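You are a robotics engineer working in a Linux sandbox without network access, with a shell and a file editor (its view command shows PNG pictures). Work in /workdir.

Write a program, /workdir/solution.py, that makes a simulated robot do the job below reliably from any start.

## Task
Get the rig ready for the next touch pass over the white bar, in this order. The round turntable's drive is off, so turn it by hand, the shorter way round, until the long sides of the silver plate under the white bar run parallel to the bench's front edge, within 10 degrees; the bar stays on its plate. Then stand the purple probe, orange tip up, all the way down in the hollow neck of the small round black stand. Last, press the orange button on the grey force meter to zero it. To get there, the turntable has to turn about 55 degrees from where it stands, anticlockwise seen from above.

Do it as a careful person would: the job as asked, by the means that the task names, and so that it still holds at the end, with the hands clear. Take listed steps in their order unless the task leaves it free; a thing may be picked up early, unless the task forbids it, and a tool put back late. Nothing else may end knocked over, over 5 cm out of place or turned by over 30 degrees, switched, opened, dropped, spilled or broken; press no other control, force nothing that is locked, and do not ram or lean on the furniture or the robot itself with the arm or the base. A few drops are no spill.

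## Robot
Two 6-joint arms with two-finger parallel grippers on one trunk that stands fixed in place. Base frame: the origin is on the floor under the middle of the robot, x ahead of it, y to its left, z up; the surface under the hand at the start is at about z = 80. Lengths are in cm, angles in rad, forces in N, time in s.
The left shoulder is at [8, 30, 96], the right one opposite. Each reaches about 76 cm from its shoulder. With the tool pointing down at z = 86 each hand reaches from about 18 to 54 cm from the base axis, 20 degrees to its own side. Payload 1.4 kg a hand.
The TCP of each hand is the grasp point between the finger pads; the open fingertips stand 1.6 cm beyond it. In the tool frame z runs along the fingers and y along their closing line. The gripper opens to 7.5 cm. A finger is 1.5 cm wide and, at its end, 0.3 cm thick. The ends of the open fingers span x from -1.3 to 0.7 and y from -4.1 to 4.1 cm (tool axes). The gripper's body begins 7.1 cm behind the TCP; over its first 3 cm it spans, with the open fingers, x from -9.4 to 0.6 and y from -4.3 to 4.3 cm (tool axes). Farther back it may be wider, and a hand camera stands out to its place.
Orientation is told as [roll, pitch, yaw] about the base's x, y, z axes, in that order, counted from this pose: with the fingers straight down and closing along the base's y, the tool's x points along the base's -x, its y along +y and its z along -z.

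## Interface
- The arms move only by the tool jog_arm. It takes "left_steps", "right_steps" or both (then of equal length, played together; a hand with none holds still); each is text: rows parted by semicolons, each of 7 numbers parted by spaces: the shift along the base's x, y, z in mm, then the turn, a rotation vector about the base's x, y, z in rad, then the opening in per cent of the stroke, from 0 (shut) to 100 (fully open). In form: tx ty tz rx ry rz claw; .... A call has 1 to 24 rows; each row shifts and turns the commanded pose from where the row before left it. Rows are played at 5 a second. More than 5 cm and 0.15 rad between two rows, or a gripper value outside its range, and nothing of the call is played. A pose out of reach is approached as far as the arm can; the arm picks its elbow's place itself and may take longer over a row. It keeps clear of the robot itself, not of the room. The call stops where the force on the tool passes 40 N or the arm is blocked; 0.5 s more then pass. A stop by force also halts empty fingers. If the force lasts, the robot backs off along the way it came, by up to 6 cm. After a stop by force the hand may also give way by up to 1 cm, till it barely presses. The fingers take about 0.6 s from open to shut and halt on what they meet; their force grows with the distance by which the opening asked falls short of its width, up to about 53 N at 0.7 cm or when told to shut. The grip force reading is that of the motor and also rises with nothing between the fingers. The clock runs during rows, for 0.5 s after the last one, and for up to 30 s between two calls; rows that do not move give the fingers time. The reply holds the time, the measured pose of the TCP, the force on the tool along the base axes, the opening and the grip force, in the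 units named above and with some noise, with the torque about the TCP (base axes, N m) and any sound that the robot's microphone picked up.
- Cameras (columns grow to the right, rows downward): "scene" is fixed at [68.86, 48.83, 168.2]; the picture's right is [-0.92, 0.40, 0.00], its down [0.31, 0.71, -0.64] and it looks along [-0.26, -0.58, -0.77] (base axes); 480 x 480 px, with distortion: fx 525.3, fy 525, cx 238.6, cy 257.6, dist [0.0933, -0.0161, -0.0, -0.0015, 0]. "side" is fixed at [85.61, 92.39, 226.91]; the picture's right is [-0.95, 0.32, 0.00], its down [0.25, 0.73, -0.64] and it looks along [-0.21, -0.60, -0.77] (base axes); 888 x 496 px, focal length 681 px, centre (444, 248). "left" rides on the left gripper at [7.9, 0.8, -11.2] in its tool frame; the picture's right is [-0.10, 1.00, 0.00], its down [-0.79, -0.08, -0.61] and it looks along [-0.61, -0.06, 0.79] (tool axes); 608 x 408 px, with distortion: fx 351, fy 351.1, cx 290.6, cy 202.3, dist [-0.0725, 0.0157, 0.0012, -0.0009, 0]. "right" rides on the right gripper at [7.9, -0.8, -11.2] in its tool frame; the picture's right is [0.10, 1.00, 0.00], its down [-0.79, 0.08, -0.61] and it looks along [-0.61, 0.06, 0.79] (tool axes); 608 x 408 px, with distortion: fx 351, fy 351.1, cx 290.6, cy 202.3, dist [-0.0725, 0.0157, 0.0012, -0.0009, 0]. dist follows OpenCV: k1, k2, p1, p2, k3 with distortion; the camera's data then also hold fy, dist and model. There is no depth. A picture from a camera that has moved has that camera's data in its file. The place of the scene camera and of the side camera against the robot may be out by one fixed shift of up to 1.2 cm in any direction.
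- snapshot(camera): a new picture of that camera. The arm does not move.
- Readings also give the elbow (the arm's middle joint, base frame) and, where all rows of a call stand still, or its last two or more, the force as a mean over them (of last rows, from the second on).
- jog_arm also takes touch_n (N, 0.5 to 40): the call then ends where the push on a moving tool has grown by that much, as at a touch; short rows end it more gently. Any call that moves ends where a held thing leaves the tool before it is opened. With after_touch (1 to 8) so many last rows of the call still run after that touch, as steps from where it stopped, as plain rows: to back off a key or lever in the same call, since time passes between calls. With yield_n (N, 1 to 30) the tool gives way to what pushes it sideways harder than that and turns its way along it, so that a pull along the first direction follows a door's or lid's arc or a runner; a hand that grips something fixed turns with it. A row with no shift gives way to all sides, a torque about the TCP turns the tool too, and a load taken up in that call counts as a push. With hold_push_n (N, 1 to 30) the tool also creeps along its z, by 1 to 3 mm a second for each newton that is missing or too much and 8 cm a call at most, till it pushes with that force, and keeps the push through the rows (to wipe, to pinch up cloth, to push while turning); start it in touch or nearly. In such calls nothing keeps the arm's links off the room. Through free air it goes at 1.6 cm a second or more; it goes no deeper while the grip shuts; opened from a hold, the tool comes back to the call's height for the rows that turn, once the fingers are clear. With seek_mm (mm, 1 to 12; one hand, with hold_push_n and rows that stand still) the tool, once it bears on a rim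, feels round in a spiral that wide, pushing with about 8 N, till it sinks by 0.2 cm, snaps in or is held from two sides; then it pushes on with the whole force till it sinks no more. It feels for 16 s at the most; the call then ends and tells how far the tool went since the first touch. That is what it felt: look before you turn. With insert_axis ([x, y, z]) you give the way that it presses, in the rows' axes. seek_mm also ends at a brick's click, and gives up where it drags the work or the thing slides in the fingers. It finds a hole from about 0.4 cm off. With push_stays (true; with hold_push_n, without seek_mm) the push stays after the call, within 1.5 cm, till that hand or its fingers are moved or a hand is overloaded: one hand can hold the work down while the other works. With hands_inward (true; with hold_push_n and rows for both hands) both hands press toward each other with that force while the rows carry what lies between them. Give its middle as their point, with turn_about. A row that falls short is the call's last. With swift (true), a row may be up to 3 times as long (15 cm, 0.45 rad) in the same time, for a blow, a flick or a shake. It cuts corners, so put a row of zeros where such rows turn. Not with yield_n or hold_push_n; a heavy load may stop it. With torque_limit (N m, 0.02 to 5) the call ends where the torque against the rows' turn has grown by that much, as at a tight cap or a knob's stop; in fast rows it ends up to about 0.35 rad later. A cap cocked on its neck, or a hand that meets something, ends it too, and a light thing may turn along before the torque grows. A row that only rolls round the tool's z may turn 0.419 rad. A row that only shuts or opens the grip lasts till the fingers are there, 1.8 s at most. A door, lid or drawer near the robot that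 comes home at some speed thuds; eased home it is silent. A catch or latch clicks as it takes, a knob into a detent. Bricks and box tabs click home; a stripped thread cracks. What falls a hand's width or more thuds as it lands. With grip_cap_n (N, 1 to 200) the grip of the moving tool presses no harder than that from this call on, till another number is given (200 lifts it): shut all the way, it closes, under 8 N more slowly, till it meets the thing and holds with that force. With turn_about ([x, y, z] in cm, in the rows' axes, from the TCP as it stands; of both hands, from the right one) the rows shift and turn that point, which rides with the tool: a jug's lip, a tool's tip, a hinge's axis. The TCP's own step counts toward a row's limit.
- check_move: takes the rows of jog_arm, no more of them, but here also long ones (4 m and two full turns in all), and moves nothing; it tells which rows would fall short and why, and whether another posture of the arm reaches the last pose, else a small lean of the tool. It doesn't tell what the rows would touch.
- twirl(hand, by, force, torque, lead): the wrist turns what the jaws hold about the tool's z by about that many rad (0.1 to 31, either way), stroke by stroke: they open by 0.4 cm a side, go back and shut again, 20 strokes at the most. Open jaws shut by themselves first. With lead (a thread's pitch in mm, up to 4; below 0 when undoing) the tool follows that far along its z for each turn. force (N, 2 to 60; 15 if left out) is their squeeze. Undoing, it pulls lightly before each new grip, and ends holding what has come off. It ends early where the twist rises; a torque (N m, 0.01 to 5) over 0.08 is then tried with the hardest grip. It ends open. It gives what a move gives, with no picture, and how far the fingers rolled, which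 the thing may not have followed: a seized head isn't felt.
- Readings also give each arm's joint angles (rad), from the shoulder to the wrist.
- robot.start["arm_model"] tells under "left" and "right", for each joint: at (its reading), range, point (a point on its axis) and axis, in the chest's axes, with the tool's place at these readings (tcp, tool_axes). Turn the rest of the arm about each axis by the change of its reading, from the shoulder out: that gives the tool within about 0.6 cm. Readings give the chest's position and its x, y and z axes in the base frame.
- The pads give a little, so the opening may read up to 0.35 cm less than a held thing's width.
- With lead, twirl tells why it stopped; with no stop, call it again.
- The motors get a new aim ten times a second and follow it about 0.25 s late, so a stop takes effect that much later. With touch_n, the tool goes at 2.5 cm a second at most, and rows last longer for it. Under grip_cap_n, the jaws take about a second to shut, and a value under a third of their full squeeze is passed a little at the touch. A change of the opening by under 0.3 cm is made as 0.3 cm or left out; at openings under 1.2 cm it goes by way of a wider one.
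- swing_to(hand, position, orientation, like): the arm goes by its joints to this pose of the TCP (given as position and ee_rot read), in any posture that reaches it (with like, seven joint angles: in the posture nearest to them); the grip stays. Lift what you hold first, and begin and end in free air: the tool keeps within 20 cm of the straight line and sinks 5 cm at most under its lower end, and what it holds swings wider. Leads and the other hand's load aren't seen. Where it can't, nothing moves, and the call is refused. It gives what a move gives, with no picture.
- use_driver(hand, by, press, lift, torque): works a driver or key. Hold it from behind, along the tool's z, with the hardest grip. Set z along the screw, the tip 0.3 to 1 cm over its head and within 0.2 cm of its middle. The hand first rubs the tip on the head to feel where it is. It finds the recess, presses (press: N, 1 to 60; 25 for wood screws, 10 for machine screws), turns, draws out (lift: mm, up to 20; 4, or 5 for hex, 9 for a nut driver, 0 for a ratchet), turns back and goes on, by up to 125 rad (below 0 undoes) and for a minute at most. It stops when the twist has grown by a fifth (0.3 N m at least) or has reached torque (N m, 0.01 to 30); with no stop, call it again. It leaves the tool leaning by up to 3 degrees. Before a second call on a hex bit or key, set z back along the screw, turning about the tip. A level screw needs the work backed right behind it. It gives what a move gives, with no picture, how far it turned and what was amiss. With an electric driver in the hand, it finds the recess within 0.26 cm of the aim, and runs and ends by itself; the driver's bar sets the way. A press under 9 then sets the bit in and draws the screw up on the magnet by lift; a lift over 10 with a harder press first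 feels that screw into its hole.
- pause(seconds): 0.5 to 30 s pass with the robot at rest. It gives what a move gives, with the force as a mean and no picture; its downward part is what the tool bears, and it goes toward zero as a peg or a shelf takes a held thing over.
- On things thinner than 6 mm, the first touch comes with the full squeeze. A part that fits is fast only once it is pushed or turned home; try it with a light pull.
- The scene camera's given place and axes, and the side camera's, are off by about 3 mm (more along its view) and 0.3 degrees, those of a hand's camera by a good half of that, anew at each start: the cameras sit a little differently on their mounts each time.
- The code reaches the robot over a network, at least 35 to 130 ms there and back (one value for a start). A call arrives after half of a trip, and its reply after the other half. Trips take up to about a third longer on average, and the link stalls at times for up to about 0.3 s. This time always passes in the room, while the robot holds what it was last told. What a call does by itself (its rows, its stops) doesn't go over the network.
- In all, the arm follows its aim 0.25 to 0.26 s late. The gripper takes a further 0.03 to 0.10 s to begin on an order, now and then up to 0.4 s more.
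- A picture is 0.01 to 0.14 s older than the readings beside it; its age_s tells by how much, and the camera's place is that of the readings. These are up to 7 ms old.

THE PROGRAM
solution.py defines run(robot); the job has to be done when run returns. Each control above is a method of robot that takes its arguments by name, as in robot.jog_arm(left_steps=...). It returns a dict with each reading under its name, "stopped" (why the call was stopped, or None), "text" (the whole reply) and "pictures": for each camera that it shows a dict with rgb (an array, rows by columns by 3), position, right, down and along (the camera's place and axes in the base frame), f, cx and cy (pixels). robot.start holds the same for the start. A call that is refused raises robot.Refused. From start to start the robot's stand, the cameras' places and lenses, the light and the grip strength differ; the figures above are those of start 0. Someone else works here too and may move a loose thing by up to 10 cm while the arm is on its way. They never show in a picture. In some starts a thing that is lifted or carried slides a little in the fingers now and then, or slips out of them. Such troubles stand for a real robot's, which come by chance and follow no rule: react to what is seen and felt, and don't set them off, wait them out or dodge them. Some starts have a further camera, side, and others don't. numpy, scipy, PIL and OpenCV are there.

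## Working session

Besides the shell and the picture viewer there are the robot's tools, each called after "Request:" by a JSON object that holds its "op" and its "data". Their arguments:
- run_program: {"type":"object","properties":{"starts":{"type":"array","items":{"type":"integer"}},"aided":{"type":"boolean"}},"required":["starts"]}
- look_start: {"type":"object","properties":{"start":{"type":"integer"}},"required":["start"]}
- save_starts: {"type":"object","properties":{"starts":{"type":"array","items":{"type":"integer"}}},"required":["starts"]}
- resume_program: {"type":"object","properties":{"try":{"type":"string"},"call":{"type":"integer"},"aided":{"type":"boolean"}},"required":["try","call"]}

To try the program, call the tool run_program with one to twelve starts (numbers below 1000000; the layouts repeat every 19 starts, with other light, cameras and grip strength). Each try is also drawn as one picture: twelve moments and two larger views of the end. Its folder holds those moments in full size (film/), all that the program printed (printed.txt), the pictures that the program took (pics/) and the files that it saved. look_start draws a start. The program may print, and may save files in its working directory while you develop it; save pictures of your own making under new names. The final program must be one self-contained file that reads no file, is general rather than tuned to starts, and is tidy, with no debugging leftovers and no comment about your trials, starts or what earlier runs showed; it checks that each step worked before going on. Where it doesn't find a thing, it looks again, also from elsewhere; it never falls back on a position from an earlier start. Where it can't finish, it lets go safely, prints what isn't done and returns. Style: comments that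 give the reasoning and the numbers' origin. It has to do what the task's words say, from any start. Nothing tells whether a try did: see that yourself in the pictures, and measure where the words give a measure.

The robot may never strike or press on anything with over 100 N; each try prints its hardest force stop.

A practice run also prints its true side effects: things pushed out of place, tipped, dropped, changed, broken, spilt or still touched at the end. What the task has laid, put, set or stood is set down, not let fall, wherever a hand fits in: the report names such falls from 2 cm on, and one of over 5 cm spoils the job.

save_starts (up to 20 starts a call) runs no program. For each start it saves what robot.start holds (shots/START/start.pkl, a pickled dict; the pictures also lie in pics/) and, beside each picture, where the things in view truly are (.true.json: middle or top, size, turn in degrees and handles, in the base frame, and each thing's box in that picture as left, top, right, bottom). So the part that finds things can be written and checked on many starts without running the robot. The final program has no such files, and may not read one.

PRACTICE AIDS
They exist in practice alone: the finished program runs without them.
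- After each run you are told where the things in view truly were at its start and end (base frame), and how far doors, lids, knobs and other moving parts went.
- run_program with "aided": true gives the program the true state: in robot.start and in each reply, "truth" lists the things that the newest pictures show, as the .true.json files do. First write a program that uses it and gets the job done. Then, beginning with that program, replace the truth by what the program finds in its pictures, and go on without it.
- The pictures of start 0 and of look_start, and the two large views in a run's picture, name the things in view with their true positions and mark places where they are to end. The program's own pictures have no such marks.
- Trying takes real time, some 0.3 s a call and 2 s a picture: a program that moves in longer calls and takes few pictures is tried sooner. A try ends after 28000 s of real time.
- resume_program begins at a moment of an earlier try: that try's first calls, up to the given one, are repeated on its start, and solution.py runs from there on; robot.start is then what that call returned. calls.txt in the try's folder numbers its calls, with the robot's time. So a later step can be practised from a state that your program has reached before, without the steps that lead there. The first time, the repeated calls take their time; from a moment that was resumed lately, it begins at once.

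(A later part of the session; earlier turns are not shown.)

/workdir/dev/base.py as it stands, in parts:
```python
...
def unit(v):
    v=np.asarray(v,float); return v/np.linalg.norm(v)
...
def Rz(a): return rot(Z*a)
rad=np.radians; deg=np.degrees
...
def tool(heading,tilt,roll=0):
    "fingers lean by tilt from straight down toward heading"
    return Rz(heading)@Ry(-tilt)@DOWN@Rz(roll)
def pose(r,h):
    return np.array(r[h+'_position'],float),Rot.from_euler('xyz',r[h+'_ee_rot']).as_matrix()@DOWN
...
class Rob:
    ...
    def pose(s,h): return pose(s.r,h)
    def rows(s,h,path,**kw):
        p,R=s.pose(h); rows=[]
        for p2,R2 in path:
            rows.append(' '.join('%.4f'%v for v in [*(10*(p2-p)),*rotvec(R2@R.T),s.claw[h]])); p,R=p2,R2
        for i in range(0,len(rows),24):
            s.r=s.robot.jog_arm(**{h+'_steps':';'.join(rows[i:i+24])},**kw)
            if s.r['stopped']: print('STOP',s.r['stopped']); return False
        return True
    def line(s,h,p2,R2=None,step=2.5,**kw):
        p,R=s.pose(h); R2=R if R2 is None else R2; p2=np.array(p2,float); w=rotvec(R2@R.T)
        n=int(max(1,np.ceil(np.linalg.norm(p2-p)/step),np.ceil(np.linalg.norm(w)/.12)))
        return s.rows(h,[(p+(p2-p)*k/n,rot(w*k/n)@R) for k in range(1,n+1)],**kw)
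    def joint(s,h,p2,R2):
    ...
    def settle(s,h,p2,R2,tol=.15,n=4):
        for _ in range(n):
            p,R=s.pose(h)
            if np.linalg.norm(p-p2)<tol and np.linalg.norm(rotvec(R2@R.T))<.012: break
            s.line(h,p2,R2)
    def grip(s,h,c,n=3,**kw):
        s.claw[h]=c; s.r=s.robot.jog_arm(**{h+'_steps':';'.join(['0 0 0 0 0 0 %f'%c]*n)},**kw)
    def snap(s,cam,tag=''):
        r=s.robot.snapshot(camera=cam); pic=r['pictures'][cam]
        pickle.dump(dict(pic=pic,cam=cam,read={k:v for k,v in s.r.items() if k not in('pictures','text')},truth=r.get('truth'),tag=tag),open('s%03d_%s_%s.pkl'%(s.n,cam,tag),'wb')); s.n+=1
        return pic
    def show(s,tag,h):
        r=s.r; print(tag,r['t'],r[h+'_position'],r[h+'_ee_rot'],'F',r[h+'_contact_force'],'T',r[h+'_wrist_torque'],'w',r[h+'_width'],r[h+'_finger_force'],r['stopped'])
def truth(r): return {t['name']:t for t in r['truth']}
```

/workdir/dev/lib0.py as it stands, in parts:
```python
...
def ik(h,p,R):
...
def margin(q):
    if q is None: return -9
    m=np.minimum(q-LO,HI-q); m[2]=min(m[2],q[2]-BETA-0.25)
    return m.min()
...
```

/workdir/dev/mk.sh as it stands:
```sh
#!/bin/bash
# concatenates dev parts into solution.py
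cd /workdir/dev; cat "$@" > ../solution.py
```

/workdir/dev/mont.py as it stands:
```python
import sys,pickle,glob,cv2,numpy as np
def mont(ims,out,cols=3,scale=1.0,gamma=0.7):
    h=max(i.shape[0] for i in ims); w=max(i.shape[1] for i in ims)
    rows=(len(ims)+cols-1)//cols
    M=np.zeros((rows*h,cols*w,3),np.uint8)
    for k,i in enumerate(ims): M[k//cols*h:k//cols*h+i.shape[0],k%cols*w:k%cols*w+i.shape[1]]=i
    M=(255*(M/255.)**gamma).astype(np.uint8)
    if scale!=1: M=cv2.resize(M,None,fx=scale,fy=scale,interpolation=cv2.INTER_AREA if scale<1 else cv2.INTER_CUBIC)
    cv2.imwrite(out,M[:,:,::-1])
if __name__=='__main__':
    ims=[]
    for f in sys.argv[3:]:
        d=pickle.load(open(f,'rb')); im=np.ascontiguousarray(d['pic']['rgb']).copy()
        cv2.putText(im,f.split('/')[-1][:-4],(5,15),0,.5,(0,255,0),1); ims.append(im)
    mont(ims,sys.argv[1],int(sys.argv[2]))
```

View /workdir/v/a.png

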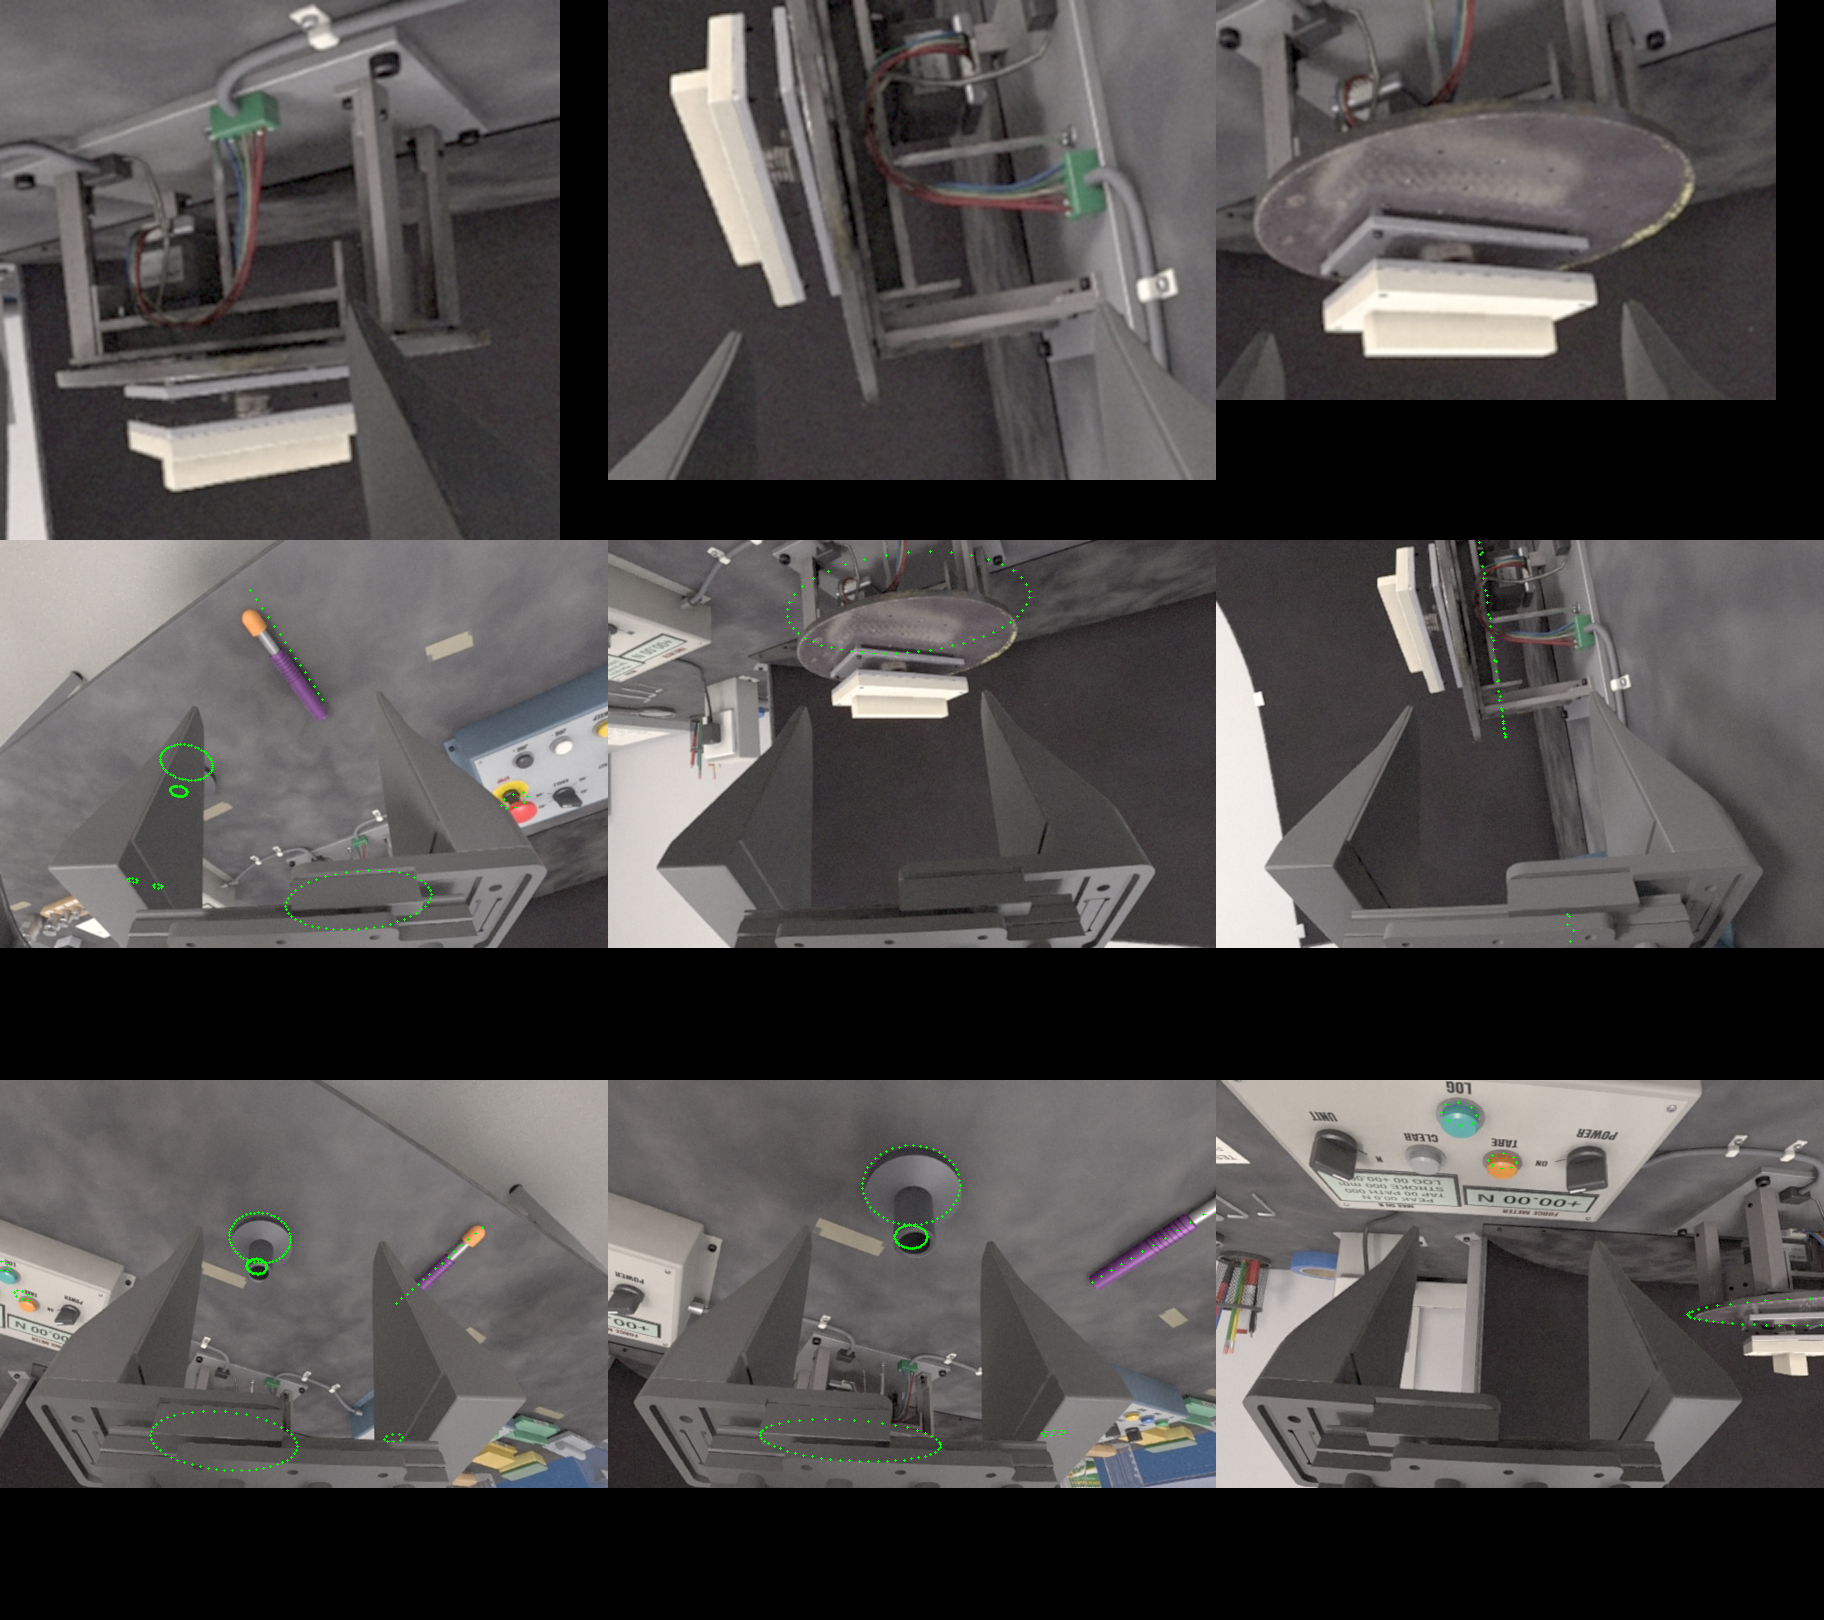

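```bash
cd /workdir
cat > dev/e2.py <<'E'
def run(robot):
    b=Rob(robot); T=truth(robot.start)
    c=np.array(T['turntable']['pivot']); h='left'
    def tt(): return truth(b.r)['turntable']['now']
    b.line('left',[40,30,96]); b.line('right',[40,-30,96]); b.grip(h,0)
    R=tool(rad(-22),rad(55)); tip=np.array([.5,0,1.6])
    at=lambda ph,z: c+8.5*np.array([np.cos(rad(ph)),np.sin(rad(ph)),0])+Z*z-R@tip
    b.joint(h,at(135,6)-8*X,R); b.line(h,at(135,4),R); b.settle(h,at(135,4),R); b.show('above',h); b.snap(h,'above')
    b.line(h,at(135,-2),R,step=.5,touch_n=5); b.show('touch',h); print(tt())
    b.snap('scene','touch')
    z=b.pose(h)[0][2]-at(135,0)[2]; p0=b.pose(h)[0]-at(135,z)
    for k in range(5):
        path=[(at(135+11*k+d,0)-at(135+11*k,0)+b.pose(h)[0],b.pose(h)[1]) for d in (3,6,9,11)]
        b.rows(h,path,hold_push_n=6,insert_axis=[0,0,-1]); b.show('drag',h); print(tt())
    print(b.r['text'][-400:])
    b.snap(h,'dragged')
    b.line(h,b.pose(h)[0]+4*Z); print(tt()); b.snap('scene','turned')
    b.line(h,b.pose(h)[0]-12*X+3*Z)
    b.joint(h,[36,34,98],tool(0,rad(10)))
    h='right'; a=rad(35)
    b.grip(h,50)
    g=np.array(T['touch probe']['centre']); g[0]=T['touch probe']['centre'][0]-.6
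    R=tool(0,a); gp=np.array([.1,0,1.2])
    b.joint(h,g-R@gp+8*Z,R); b.line(h,g-R@gp+3*Z,R); b.settle(h,g-R@gp+3*Z,R); b.show('pre',h); b.snap(h,'pre')
    b.line(h,g-R@gp-1.5*Z,R,step=.4,touch_n=4); b.show('touch',h); b.snap(h,'touch'); b.snap('scene','touch')
    b.grip(h,0,5); b.show('shut',h); b.snap(h,'shut')
    def pr(tag):
        t=truth(b.r); p,R=b.pose(h)
        if 'touch probe' in t and 'rubber tip' in t:
            c=np.array(t['touch probe']['centre']); d=unit(np.array(t['rubber tip']['centre'])-c)
            print(tag,c,d,t['touch probe']['tilt'],'in tool',R.T@(c-p),R.T@d)
    pr('shut')
    b.line(h,b.pose(h)[0]+12*Z); b.show('up',h); b.snap(h,'up'); pr('up')
    st=np.array(T['probe stand well']['top'])
    dt=np.array([np.cos(a),0,-np.sin(a)]); nt=np.array([np.sin(a),0,np.cos(a)]); TT=np.c_[dt,np.cross(nt,dt),nt]
    n=Rz(rad(-45))@X; R=np.c_[Z,np.cross(n,Z),n]@TT.T
    p=st+Z*(7+4.7+4)-R@gp
    b.joint(h,p,R); b.settle(h,p,R); b.show('over',h); b.snap(h,'over'); pr('over'); b.snap('scene','over')
    for dy in (4,7,-7,0):
        b.line(h,p+R[:,1]*dy,R); b.settle(h,p+R[:,1]*dy,R); b.snap(h,'side'); pr('side')
    b.line(h,p-2.5*Z,R); b.snap(h,'low'); pr('low')
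E
dev/mk.sh base.py e2.py
```

```text
(no output)
```

Request:
{"op": "run_program", "data": {"starts": [0], "aided": true}}

```text
start 0: the program ran to its end; ended at 56 s after 58 calls; force stops 0; side effects: none; picture: runs/005_start0/film.png
truly, at the start (base frame, cm): turntable middle [80.2, -0.3, 90.9], turned to 35.0 degrees (shut 0.0, open 90.0); touch probe middle [43.6, 10.0, 80.8], turned -90.0 degrees; probe stand well top [50.0, -10.0, 80.8], turned -90.0 degrees; tare button middle [67.5, -31.3, 85.2], slid to -0.0 (shut 0.0, open 0.4); rubber tip middle [37.1, 10.0, 80.8], turned -90.0 degrees; probe stand middle [50.0, -10.0, 82.7], turned -90.0 degrees; minus jog button middle [64.2, 31.3, 85.6], slid to -0.0 (shut 0.0, open 0.4); log button middle [63.7, -33.5, 85.2], slid to -0.0 (shut 0.0, open 0.4); plus jog button middle [64.2, 27.3, 85.6], slid to -0.0 (shut 0.0, open 0.4); sweep button middle [64.2, 35.7, 85.6], slid to -0.0 (shut 0.0, open 0.4); home button middle [64.2, 39.7, 85.6], slid to -0.0 (shut 0.0, open 0.4); meter switch middle [66.3, -26.7, 85.7], turned to 60.0 degrees (shut 0.0, open 60.0); go button middle [64.2, 43.7, 85.6], slid to -0.0 (shut 0.0, open 0.4); clear button middle [67.5, -35.7, 85.2], slid to -0.0 (shut 0.0, open 0.4); unit dial middle [66.3, -40.3, 85.7], turned to -40.0 degrees (shut -40.0, open 40.0); stop knob middle [69.3, 24.9, 87.9], slid to 0.0 (shut 0.0, open 0.8)
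truly, at the end (base frame, cm): turntable middle [80.2, -0.3, 90.9], turned to 35.0 degrees (shut 0.0, open 90.0); touch probe middle [43.6, 10.0, 80.8], turned -90.0 degrees; probe stand well top [50.0, -10.0, 80.8], turned -90.0 degrees; tare button middle [67.5, -31.3, 85.2], slid to -0.0 (shut 0.0, open 0.4); probe stand middle [50.0, -10.0, 82.7], turned -90.0 degrees; meter switch middle [66.3, -26.7, 85.7], turned to 60.0 degrees (shut 0.0, open 60.0); rubber tip middle [37.1, 10.0, 80.8], turned -90.0 degrees; log button middle [63.7, -33.5, 85.2], slid to -0.0 (shut 0.0, open 0.4); sweep button middle [64.2, 35.7, 85.6], slid to -0.0 (shut 0.0, open 0.4); minus jog button middle [64.2, 31.3, 85.6], slid to -0.0 (shut 0.0, open 0.4); home button middle [64.2, 39.7, 85.6], slid to -0.0 (shut 0.0, open 0.4); plus jog button middle [64.2, 27.3, 85.6], slid to -0.0 (shut 0.0, open 0.4); go button middle [64.2, 43.7, 85.6], slid to -0.0 (shut 0.0, open 0.4); white bar middle [81.3, -1.8, 95.0], turned -145.0 degrees; force plate middle [81.3, -1.8, 93.7], slid to -0.0 (shut 0.0, open 0.0); clear button middle [67.5, -35.7, 85.2], slid to -0.0 (shut 0.0, open 0.4)
truly, parts that move: turntable turns from 0 (shut) to 90 (open) degrees: 35 at the start, 35 to 35 on the way, 35 at the end; tare button slides from 0 (shut) to 4 (open) mm: -0 at the start, -0 to -0 on the way, -0 at the end; minus jog button slides from 0 (shut) to 4 (open) mm: -0 at the start, -0 to -0 on the way, -0 at the end; log button slides from 0 (shut) to 4 (open) mm: -0 at the start, -0 to -0 on the way, -0 at the end; plus jog button slides from 0 (shut) to 4 (open) mm: -0 at the start, -0 to -0 on the way, -0 at the end; sweep button slides from 0 (shut) to 4 (open) mm: -0 at the start,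 -0 to -0 on the way, -0 at the end; home button slides from 0 (shut) to 4 (open) mm: -0 at the start, -0 to -0 on the way, -0 at the end; meter switch turns from 0 (shut) to 60 (open) degrees: 60 at the start, 60 to 60 on the way, 60 at the end
 None
35.0
drag 13.9 [69.18, 5.26, 96.05] [0.002, -1.01, -0.398] F [-6.1, 3.6, -1.2] T [0.02, -0.11, -0.11] w 0.0 37.3 None
35.0
drag 15.3 [68.15, 3.96, 92.87] [-0.002, -0.96, -0.396] F [7.3, -3.6, 0.3] T [0.05, 0.08, -0.05] w 0.0 37.3 None
35.0
drag 16.6 [67.67, 2.41, 92.03] [0.002, -0.967, -0.394] F [14.0, -5.8, 2.1] T [0.07, 0.14, -0.11] w 0.0 37.0 None
35.0
drag 18.0 [67.36, 0.83, 91.45] [0.0, -0.974, -0.393] F [-10.7, 6.5, -1.3] T [0.01, 0.0, -0.08] w 0.0 37.7 None
35.0
drag 19.4 [67.81, -0.79, 90.61] [-0.002, -0.992, -0.391] F [-8.8, 4.7, -0.9] T [-0.07, -0.13, -0.05] w 0.0 37.1 None
35.0
, 0.007]
right_contact_force: [-0.1, 1.1, -0.5]
right_wrist_torque: [-0.01, -0.02, -0.05]
right_width: 7.5
right_finger_force: 0.0
right_joint angles: [-0.002, 0.443, 0.0, 1.382, 1.326, 1.564, -0.007]
right_elbow: [19.32, -30.0, 119.79]
left joints allow a turn about the tool's z of: [2.094, -1.92]
chest position: [0.01, -0.01, 96.01]
chest axes: [[1.0, 0.0, 0.0], [0.0, 1.0, 0.0], [0.0, 0.0, 1.0]]
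35.0
pre 32.5 [42.36, 10.13, 84.82] [0.0, -0.614, 0.0] F [3.0, 4.4, 1.7] T [-0.01, 0.09, 0.05] w 3.8 0.0 None
STOP stopped in row 3 (right hand): the force on the tool changed by as much as was asked; the commanded pose now lies on the row's line, as far along as the tool got
touch 33.7 [42.14, 9.79, 84.33] [-0.021, -0.602, 0.012] F [-3.8, -4.5, -0.5] T [0.01, -0.02, 0.02] w 3.8 0.1 stopped in row 3 (right hand): the force on the tool changed by as much as was asked; the commanded pose now lies on the row's line, as far along as the tool got
shut 35.5 [42.16, 9.77, 84.35] [-0.018, -0.6, 0.005] F [-2.8, -4.3, -1.2] T [0.01, 0.02, 0.01] w 0.0 41.4 None
shut [43.6 10.  80.8] [-1.  0.  0.] 90 in tool [0.82 0.29 3.74] [ 0.83 -0.01 -0.56]
up 37.1 [42.3, 9.94, 96.95] [0.0, -0.611, -0.003] F [-5.0, -8.0, -3.0] T [0.0, -0.04, 0.06] w 0.0 41.3 None
up [43.6 10.  80.8] [-1.  0.  0.] 90 in tool [ 8.2   0.06 13.97] [ 0.82 -0.   -0.57]
over 42.6 [49.25, -9.29, 97.16] [0.005, 0.958, 2.363] F [-1.1, -1.4, -1.5] T [0.09, 0.07, 0.03] w 0.0 40.6 None
side [43.6 10.  80.8] [-1.  0.  0.] 90 in tool [-23.45 -13.58  -5.3 ] [-0.41  0.71 -0.58]
side [43.6 10.  80.8] [-1.  0.  0.] 90 in tool [-23.59 -16.54  -5.02] [-0.4   0.71 -0.58]
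side [43.6 10.  80.8] [-1.  0.  0.] 90 in tool [-23.62  -2.69  -5.22] [-0.39  0.7  -0.6 ]
side [43.6 10.  80.8] [-1.  0.  0.] 90 in tool [-23.66  -9.45  -4.92] [-0.4   0.71 -0.58]
low [43.6 10.  80.8] [-1.  0.  0.] 90 in tool [-22.33  -9.2   -5.8 ] [-0.39  0.71 -0.59]
```

```bash
cd /workdir
cat > dev/e2.py <<'E'
def run(robot):
    b=Rob(robot); T=truth(robot.start)
    c=np.array(T['turntable']['pivot']); h='left'
    def tt(): return truth(b.r)['turntable']['now']
    def jog(d,**kw):
        b.r=robot.jog_arm(**{h+'_steps':'%f %f %f 0 0 0 %f'%(*(10*np.array(d)),b.claw[h])},**kw)
    def sh(tag): print(tag,b.r[h+'_position'],b.r[h+'_contact_force'],tt())
    b.line('left',[40,30,96]); b.line('right',[40,-30,96]); b.grip(h,0)
    R=tool(rad(-22),rad(55)); tip=np.array([.5,0,1.6])
    at=lambda ph,z: c+8.5*np.array([np.cos(rad(ph)),np.sin(rad(ph)),0])+Z*z-R@tip
    b.joint(h,at(135,6)-8*X,R); b.line(h,at(135,4),R); b.settle(h,at(135,3),R); b.show('above',h); b.snap(h,'above')
    for k in range(11): jog(-.5*Z); sh('dn')
    b.snap('scene','touch')
    for k in range(11): jog(at(140+5*k,0)-at(135+5*k,0)); sh('arc')
    b.snap(h,'dragged')
    b.line(h,b.pose(h)[0]+6*Z); print(tt()); b.snap('scene','turned')
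    b.line(h,b.pose(h)[0]-12*X+3*Z)
    b.joint(h,[36,34,98],tool(0,rad(10)))
    h='right'; a=rad(35)
    b.grip(h,50)
    g=np.array(T['touch probe']['centre']); g[0]=T['touch probe']['centre'][0]-.6
    R=tool(0,a); gp=np.array([.1,0,1.2])
    b.joint(h,g-R@gp+8*Z,R); b.line(h,g-R@gp+3*Z,R); b.settle(h,g-R@gp+2*Z,R); b.show('pre',h); b.snap(h,'pre')
    for k in range(7): jog(-.5*Z); sh('dn')
    b.snap(h,'touch'); b.snap('scene','touch')
    jog(.7*Z); sh('up')
    b.grip(h,0,5); b.show('shut',h); b.snap(h,'shut')
    def pr(tag):
        t=truth(b.r); p,R=b.pose(h)
        if 'touch probe' in t and 'rubber tip' in t:
            c=np.array(t['touch probe']['centre']); d=unit(np.array(t['rubber tip']['centre'])-c)
            print(tag,c,d,t['touch probe']['tilt'],'in tool',R.T@(c-p),R.T@d)
    pr('shut')
    b.line(h,b.pose(h)[0]+12*Z); b.show('up',h); b.snap(h,'up'); pr('up')
    st=np.array(T['probe stand well']['top'])
    dt=np.array([np.cos(a),0,-np.sin(a)]); nt=np.array([np.sin(a),0,np.cos(a)]); TT=np.c_[dt,np.cross(nt,dt),nt]
    n=Rz(rad(-45))@X; R=np.c_[Z,np.cross(n,Z),n]@TT.T
    p=st+Z*(7+4.7+4)-R@gp
    b.joint(h,p,R); b.settle(h,p,R); b.show('over',h); b.snap(h,'over'); pr('over'); b.snap('scene','over')
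    for dy in (4,7,-7,0):
        b.line(h,p+R[:,1]*dy,R); b.settle(h,p+R[:,1]*dy,R); b.snap(h,'side'); pr('side')
    b.line(h,p-2.5*Z,R); b.snap(h,'low'); pr('low')
E
dev/mk.sh base.py e2.py
```

```text
(no output)
```

Request:
{"op": "run_program", "data": {"starts": [0], "aided": true}}

```text
start 0: the program ran to its end; ended at 73 s after 86 calls; force stops 0; side effects: probe is still touched; picture: runs/006_start0/film.png
truly, at the start (base frame, cm): turntable middle [80.2, -0.3, 90.9], turned to 35.0 degrees (shut 0.0, open 90.0); touch probe middle [43.6, 10.0, 80.8], turned -90.0 degrees; probe stand well top [50.0, -10.0, 80.8], turned -90.0 degrees; tare button middle [67.5, -31.3, 85.2], slid to -0.0 (shut 0.0, open 0.4); rubber tip middle [37.1, 10.0, 80.8], turned -90.0 degrees; probe stand middle [50.0, -10.0, 82.7], turned -90.0 degrees; minus jog button middle [64.2, 31.3, 85.6], slid to -0.0 (shut 0.0, open 0.4); log button middle [63.7, -33.5, 85.2], slid to -0.0 (shut 0.0, open 0.4); plus jog button middle [64.2, 27.3, 85.6], slid to -0.0 (shut 0.0, open 0.4); sweep button middle [64.2, 35.7, 85.6], slid to -0.0 (shut 0.0, open 0.4); home button middle [64.2, 39.7, 85.6], slid to -0.0 (shut 0.0, open 0.4); meter switch middle [66.3, -26.7, 85.7], turned to 60.0 degrees (shut 0.0, open 60.0); go button middle [64.2, 43.7, 85.6], slid to -0.0 (shut 0.0, open 0.4); clear button middle [67.5, -35.7, 85.2], slid to -0.0 (shut 0.0, open 0.4); unit dial middle [66.3, -40.3, 85.7], turned to -40.0 degrees (shut -40.0, open 40.0); stop knob middle [69.3, 24.9, 87.9], slid to 0.0 (shut 0.0, open 0.8)
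truly, at the end (base frame, cm): turntable middle [80.2, -0.3, 90.9], turned to 35.0 degrees (shut 0.0, open 90.0); touch probe middle [50.1, -10.5, 94.4], turned 37.0 degrees; probe stand well top [50.0, -10.0, 80.8], turned -90.0 degrees; tare button middle [67.5, -31.3, 85.2], slid to -0.0 (shut 0.0, open 0.4); rubber tip middle [50.1, -10.7, 100.9], turned 37.0 degrees; probe stand middle [50.0, -10.0, 82.7], turned -90.0 degrees; meter switch middle [66.3, -26.7, 85.7], turned to 60.0 degrees (shut 0.0, open 60.0); log button middle [63.7, -33.5, 85.2], slid to -0.0 (shut 0.0, open 0.4); sweep button middle [64.2, 35.7, 85.6], slid to -0.0 (shut 0.0, open 0.4); minus jog button middle [64.2, 31.3, 85.6], slid to -0.0 (shut 0.0, open 0.4); home button middle [64.2, 39.7, 85.6], slid to -0.0 (shut 0.0, open 0.4); plus jog button middle [64.2, 27.3, 85.6], slid to -0.0 (shut 0.0, open 0.4); go button middle [64.2, 43.7, 85.6], slid to -0.0 (shut 0.0, open 0.4); white bar middle [81.3, -1.8, 95.0], turned -145.0 degrees; force plate middle [81.3, -1.8, 93.7], slid to -0.0 (shut 0.0, open 0.0); clear button middle [67.5, -35.7, 85.2], slid to -0.0 (shut 0.0, open 0.4)
truly, parts that move: turntable turns from 0 (shut) to 90 (open) degrees: 35 at the start, 35 to 35 on the way, 35 at the end; tare button slides from 0 (shut) to 4 (open) mm: -0 at the start, -0 to -0 on the way, -0 at the end; minus jog button slides from 0 (shut) to 4 (open) mm: -0 at the start, -0 to -0 on the way, -0 at the end; log button slides from 0 (shut) to 4 (open) mm: -0 at the start, -0 to -0 on the way, -0 at the end; plus jog button slides from 0 (shut) to 4 (open) mm: -0 at the start, -0 to -0 on the way, -0 at the end; sweep button slides from 0 (shut) to 4 (open) mm: -0 at the start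, -0 to -0 on the way, -0 at the end; home button slides from 0 (shut) to 4 (open) mm: -0 at the start, -0 to -0 on the way, -0 at the end; meter switch turns from 0 (shut) to 60 (open) degrees: 60 at the start, 60 to 60 on the way, 60 at the end
 2.7, 0.4] 35.0
dn [68.89, 6.39, 93.23] [-0.9, -0.2, -2.0] 35.0
dn [69.26, 6.27, 93.47] [13.8, -5.3, 0.9] 35.0
dn [69.21, 6.27, 92.92] [10.1, -4.0, 0.0] 35.0
dn [69.18, 6.3, 92.47] [15.9, -6.1, 0.6] 35.0
dn [69.17, 6.27, 91.93] [0.1, -0.4, 0.2] 35.0
dn [69.21, 6.3, 91.57] [3.2, -2.0, 0.2] 35.0
dn [69.14, 6.35, 90.84] [9.9, -4.2, 0.4] 35.0
dn [69.21, 6.36, 90.46] [5.5, -2.6, 0.8] 35.0
arc [68.81, 6.13, 90.45] [12.4, -3.2, 0.9] 35.0
arc [68.34, 5.45, 90.48] [10.1, -3.8, 0.5] 35.0
arc [67.98, 4.85, 90.51] [9.7, -3.5, 0.4] 35.0
arc [67.57, 4.08, 90.46] [10.2, -3.5, 0.0] 35.0
arc [67.36, 3.47, 90.41] [-2.2, 1.3, -1.1] 35.0
arc [67.1, 2.76, 90.6] [1.6, 0.3, -1.0] 35.0
arc [67.01, 1.98, 91.31] [-8.9, 6.1, -2.2] 35.0
arc [67.11, 1.26, 92.39] [-11.7, 6.9, -0.8] 35.0
arc [66.98, 0.45, 92.28] [-13.8, 7.6, -1.7] 35.0
arc [67.06, -0.23, 92.28] [-14.4, 7.4, -0.3] 35.0
arc [67.16, -1.02, 92.06] [-11.7, 7.0, -1.8] 35.0
35.0
pre 41.9 [42.46, 10.08, 83.92] [-0.002, -0.609, -0.002] F [-3.7, -5.1, 0.4] T [0.04, -0.03, -0.05] w 3.8 0.0 None
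dn [42.54, 10.12, 83.75] [-1.4, -1.1, 0.7] 35.0
dn [42.52, 10.13, 83.25] [0.0, 2.4, 1.8] 35.0
dn [42.56, 10.13, 82.88] [-1.0, -1.4, 2.1] 35.0
dn [42.58, 10.15, 82.39] [-0.5, -0.1, 2.2] 35.0
dn [42.58, 10.16, 82.36] [-0.1, 2.1, 3.7] 35.0
dn [42.57, 10.21, 82.36] [-0.4, 2.1, 5.0] 35.0
dn [42.59, 10.2, 82.32] [-1.0, 1.3, 8.7] 35.0
up [42.58, 10.19, 82.38] [-0.2, 1.0, 6.5] 35.0
shut 49.7 [42.71, 10.39, 82.35] [0.012, -0.623, -0.005] F [-0.3, -0.8, 4.3] T [-0.06, 0.13, 0.0] w 1.46 52.8 None
shut [43.6  9.7 80.8] [-1.    0.02  0.  ] 90 in tool [ 0.18 -0.71  1.77] [ 0.81  0.02 -0.58]
up 51.3 [42.36, 9.71, 91.71] [-0.033, -0.593, 0.019] F [2.9, 5.1, -1.0] T [0.03, 0.02, 0.07] w 1.46 53.0 None
up [43.2  9.1 90. ] [-1.    0.02  0.03] 88 in tool [ 0.27 -0.56  1.9 ] [ 0.81  0.02 -0.58]
over 57.2 [49.35, -9.21, 97.08] [-0.009, 0.955, 2.346] F [3.7, 6.1, -1.1] T [0.05, 0.09, -0.04] w 1.46 53.1 None
over [ 50.2 -10.4  95.7] [ 0.02 -0.02  1.  ] 2 in tool [-0.29  0.24  1.97] [ 0.83 -0.01 -0.56]
side [ 47.2 -13.3  96. ] [ 0.03 -0.02  1.  ] 1 in tool [-0.22  0.28  1.8 ] [ 0.84 -0.01 -0.54]
side [ 45.1 -15.3  95.9] [ 0.03 -0.03  1.  ] 2 in tool [-0.25  0.3   1.84] [ 0.84 -0.01 -0.54]
side [54.9 -5.8 95.3] [ 0.02 -0.02  1.  ] 2 in tool [-0.27  0.19  1.98] [ 0.83  0.   -0.56]
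side [ 50.1 -10.5  95.9] [ 0.03 -0.02  1.  ] 1 in tool [-0.24  0.27  1.93] [ 0.84 -0.01 -0.55]
low [ 50.1 -10.5  94.4] [ 0.   -0.03  1.  ] 2 in tool [-0.14  0.26  1.94] [ 0.83 -0.   -0.56]
```

```bash
cd /workdir/dev; python3 - <<'E'
from lib0 import *
c=np.array([80,0,91]); tip=np.array([.5,0,1.6])
for t in (55,65,70,75):
    R=tool(rad(-22),rad(t))
    print(t,[round(margin(ik('left',c+8.5*np.array([np.cos(rad(ph)),np.sin(rad(ph)),0])+Z*z-R@tip,R)),2) for ph in (135,160,190) for z in (0,4)])
E
cd ..; ls runs/006_start0/*.pkl | xargs -n1 basename | tr '\n' ' '; python3 dev/mont.py v/a.png 3 runs/006_start0/s00[458]* runs/006_start0/s01[01235]* runs/006_start0/s009*
```

```text
55 [-9, -9, -9, -9, -9, -9]
65 [np.float64(0.25), np.float64(0.06), np.float64(0.35), np.float64(0.21), np.float64(0.12), -9]
70 [np.float64(0.46), np.float64(0.35), np.float64(0.54), np.float64(0.44), np.float64(0.37), np.float64(0.26)]
75 [np.float64(0.6), np.float64(0.53), np.float64(0.67), np.float64(0.6), np.float64(0.53), np.float64(0.45)]
s000_left_above.pkl s001_scene_touch.pkl s002_left_dragged.pkl s003_scene_turned.pkl s004_right_pre.pkl s005_right_touch.pkl s006_scene_touch.pkl s007_right_shut.pkl s008_right_up.pkl s009_right_over.pkl s010_scene_over.pkl s011_right_side.pkl s012_right_side.pkl s013_right_side.pkl s014_right_side.pkl s015_right_low.pkl 
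```

View /workdir/v/a.png

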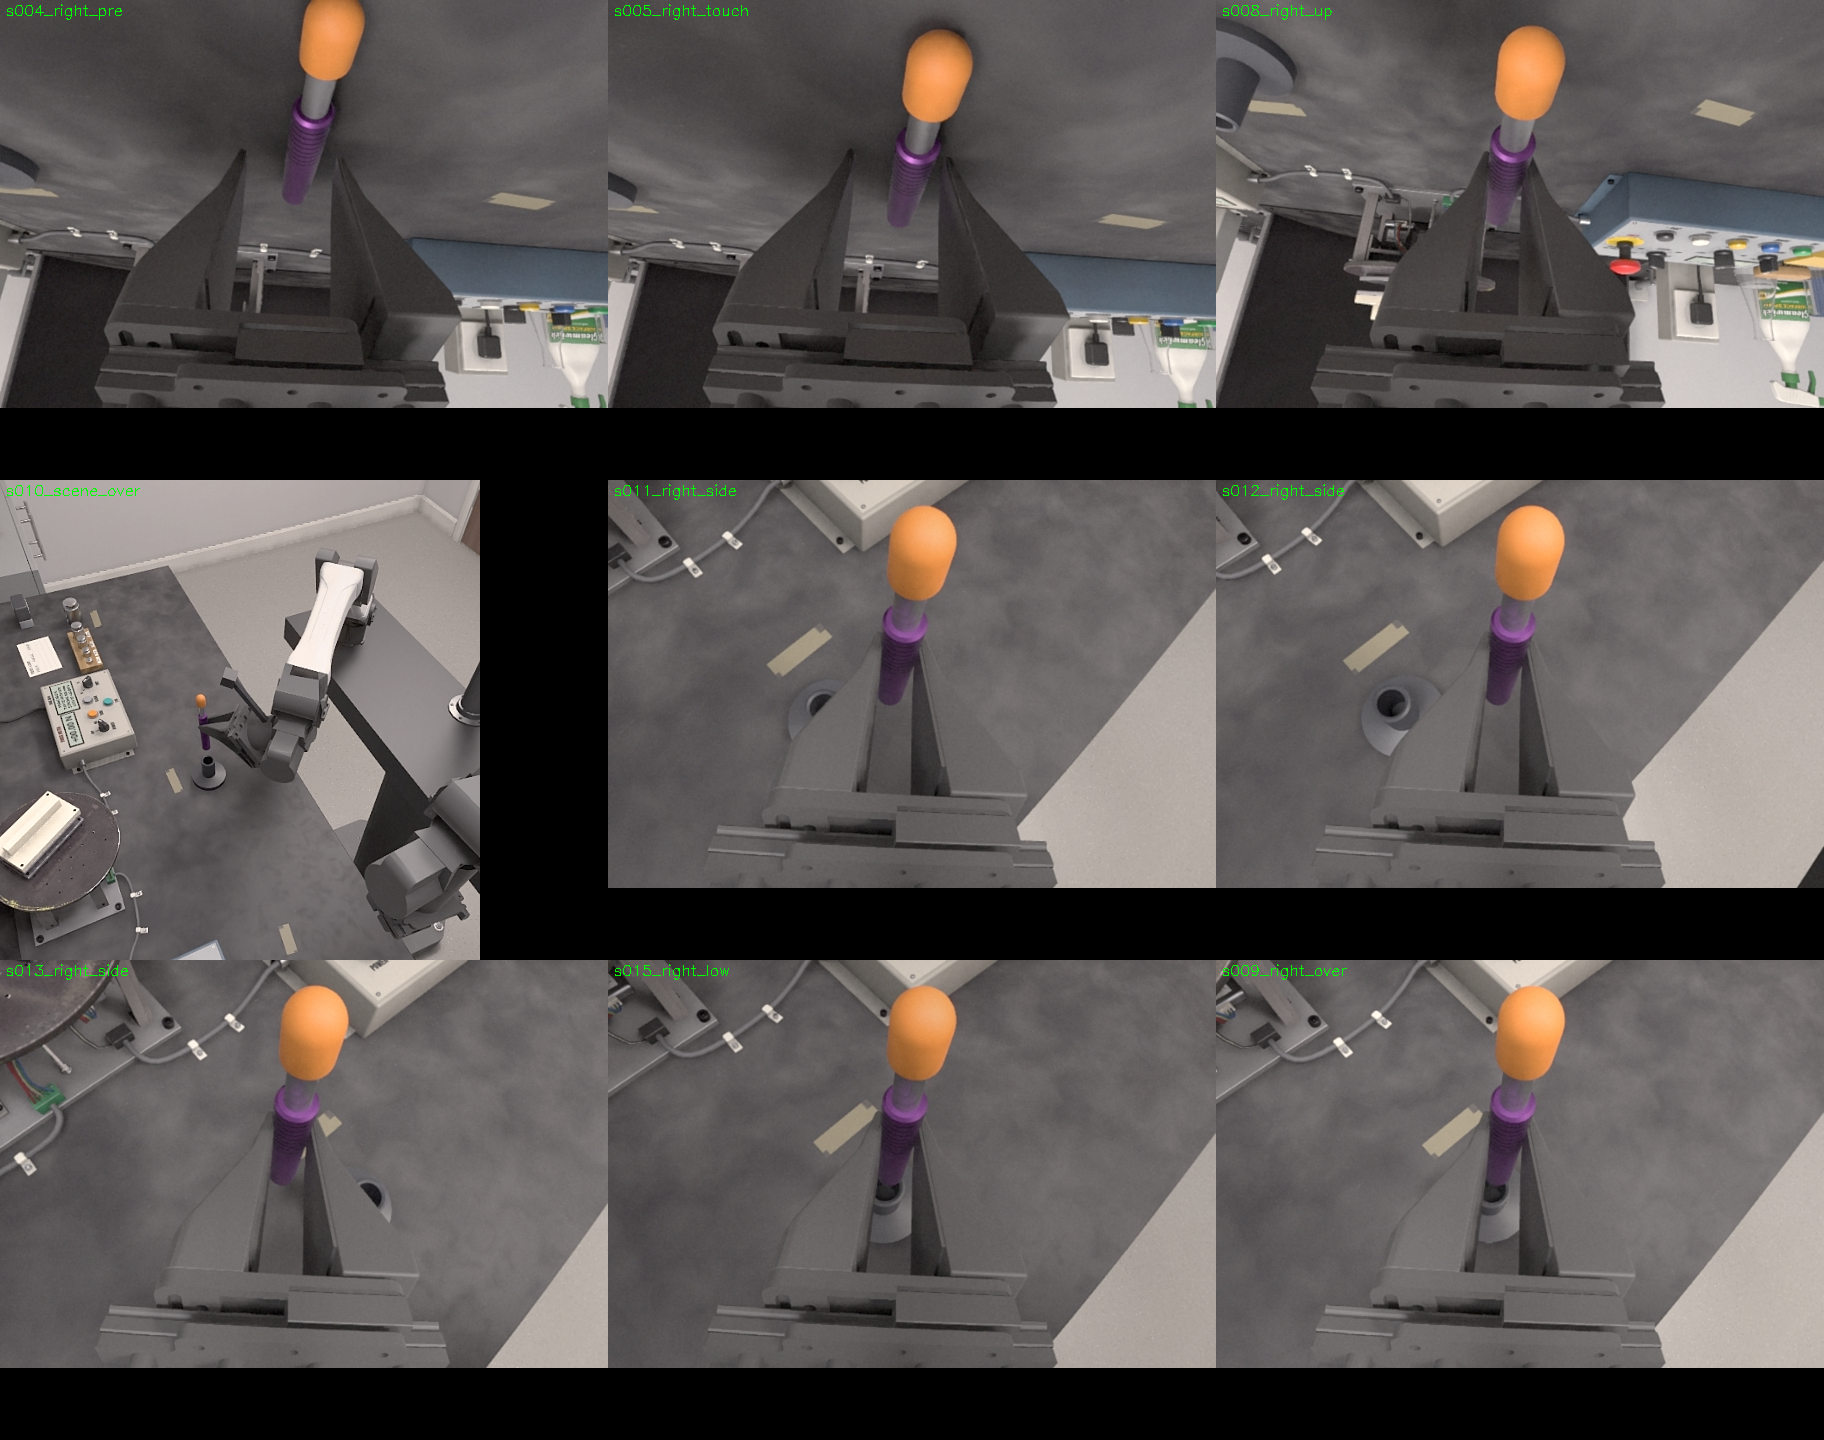

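```bash
cd /workdir
cat > dev/e3.py <<'E'
def run(robot):
    b=Rob(robot); T=truth(robot.start)
    c=np.array(T['turntable']['pivot']); h='left'
    def tt(): return truth(b.r)['turntable']['now']
    def jog(d,n=1,**kw):
        b.r=robot.jog_arm(**{h+'_steps':';'.join(['%f %f %f 0 0 0 %f'%(*(10*np.array(d)/n),b.claw[h])]*n)},**kw)
    def sh(tag): print(tag,b.r[h+'_position'],b.r[h+'_contact_force'],tt())
    b.line('left',[40,30,96]); b.line('right',[40,-30,96]); b.grip(h,0)
    R=tool(rad(-22),rad(72)); tip=np.array([.5,0,1.6])
    at=lambda ph,z: c+8.5*np.array([np.cos(rad(ph)),np.sin(rad(ph)),0])+Z*z-R@tip
    b.joint(h,at(135,6)-8*X,R); b.line(h,at(135,4),R); b.settle(h,at(135,3),R); b.show('above',h); b.snap(h,'above')
    for k in range(7): jog(-Z); sh('dn')
    b.snap('scene','touch'); b.snap(h,'touch')
    for k in range(6): jog(at(145+10*k,0)-at(135+10*k,0),2); sh('arc')
    b.snap(h,'dragged')
    jog(8*Z,4); sh('up'); b.snap('scene','turned')
    b.line(h,b.pose(h)[0]-12*X+3*Z)
    b.joint(h,[36,34,98],tool(0,rad(10)))
    h='right'; a=rad(35)
    b.grip(h,50)
    g=np.array(T['touch probe']['centre']); g[0]=T['touch probe']['centre'][0]-.6
    R=tool(0,a); gp=np.array([.1,0,1.2])
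    b.joint(h,g-R@gp+8*Z,R); b.line(h,g-R@gp+3*Z,R); b.settle(h,g-R@gp+2*Z,R)
    jog(-2.8*Z,4)
    b.grip(h,0,5)
    def pr(tag):
        t=truth(b.r); p,R=b.pose(h)
        c=np.array(t['touch probe']['centre']); d=unit(np.array(t['rubber tip']['centre'])-c)
        print(tag,c-6.4*d,t['touch probe']['tilt'],'z',p[2],b.r[h+'_contact_force'],t['probe stand']['centre'],t['probe stand']['tilt']); return c-6.4*d,d
    b.line(h,b.pose(h)[0]+12*Z)
    st=np.array(T['probe stand well']['top'])
    dt=np.array([np.cos(a),0,-np.sin(a)]); nt=np.array([np.sin(a),0,np.cos(a)]); TT=np.c_[dt,np.cross(nt,dt),nt]
    n=Rz(rad(-45))@X; R=np.c_[Z,np.cross(n,Z),n]@TT.T
    p=st+Z*(7+4.7+3)-R@gp
    b.joint(h,p,R); b.settle(h,p,R); b.snap(h,'over')
    for k in range(3):
        bt,d=pr('al'); jog(st+Z*6+[.5,0,0]-bt)
    for k in range(3): jog(-Z); pr('rim')
    b.snap(h,'rim')
    for k in range(4): jog(-.2*X); pr('slide')
    b.snap(h,'in')
    for k in range(5): jog(-Z); pr('dn')
    b.snap(h,'down'); b.snap('scene','down')
    jog(.7*Z); b.grip(h,45); pr('open'); b.snap(h,'open')
    jog(-6*n+2*Z,4); pr('back'); b.snap(h,'back'); jog(10*Z-3*n,4); b.snap(h,'back2')
    b.grip(h,0)
    bt=np.array(T['tare button']['handles'][0]); R=tool(0,rad(45))
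    b.joint(h,[40,-30,104],tool(0,rad(20)))
    b.joint(h,bt+5*Z-R@tip,R); b.settle(h,bt+2.5*Z-R@tip,R); b.snap(h,'btn')
    for k in range(7): jog(-.7*Z); print(b.r[h+'_position'],b.r[h+'_contact_force'],truth(b.r)['tare button']['now'],[l for l in b.r['text'].split('\n') if 'sound' in l or 'hear' in l])
    b.snap(h,'pressed'); jog(8*Z,4); b.snap(h,'after')
E
dev/mk.sh base.py e3.py
```

```text
(no output)
```

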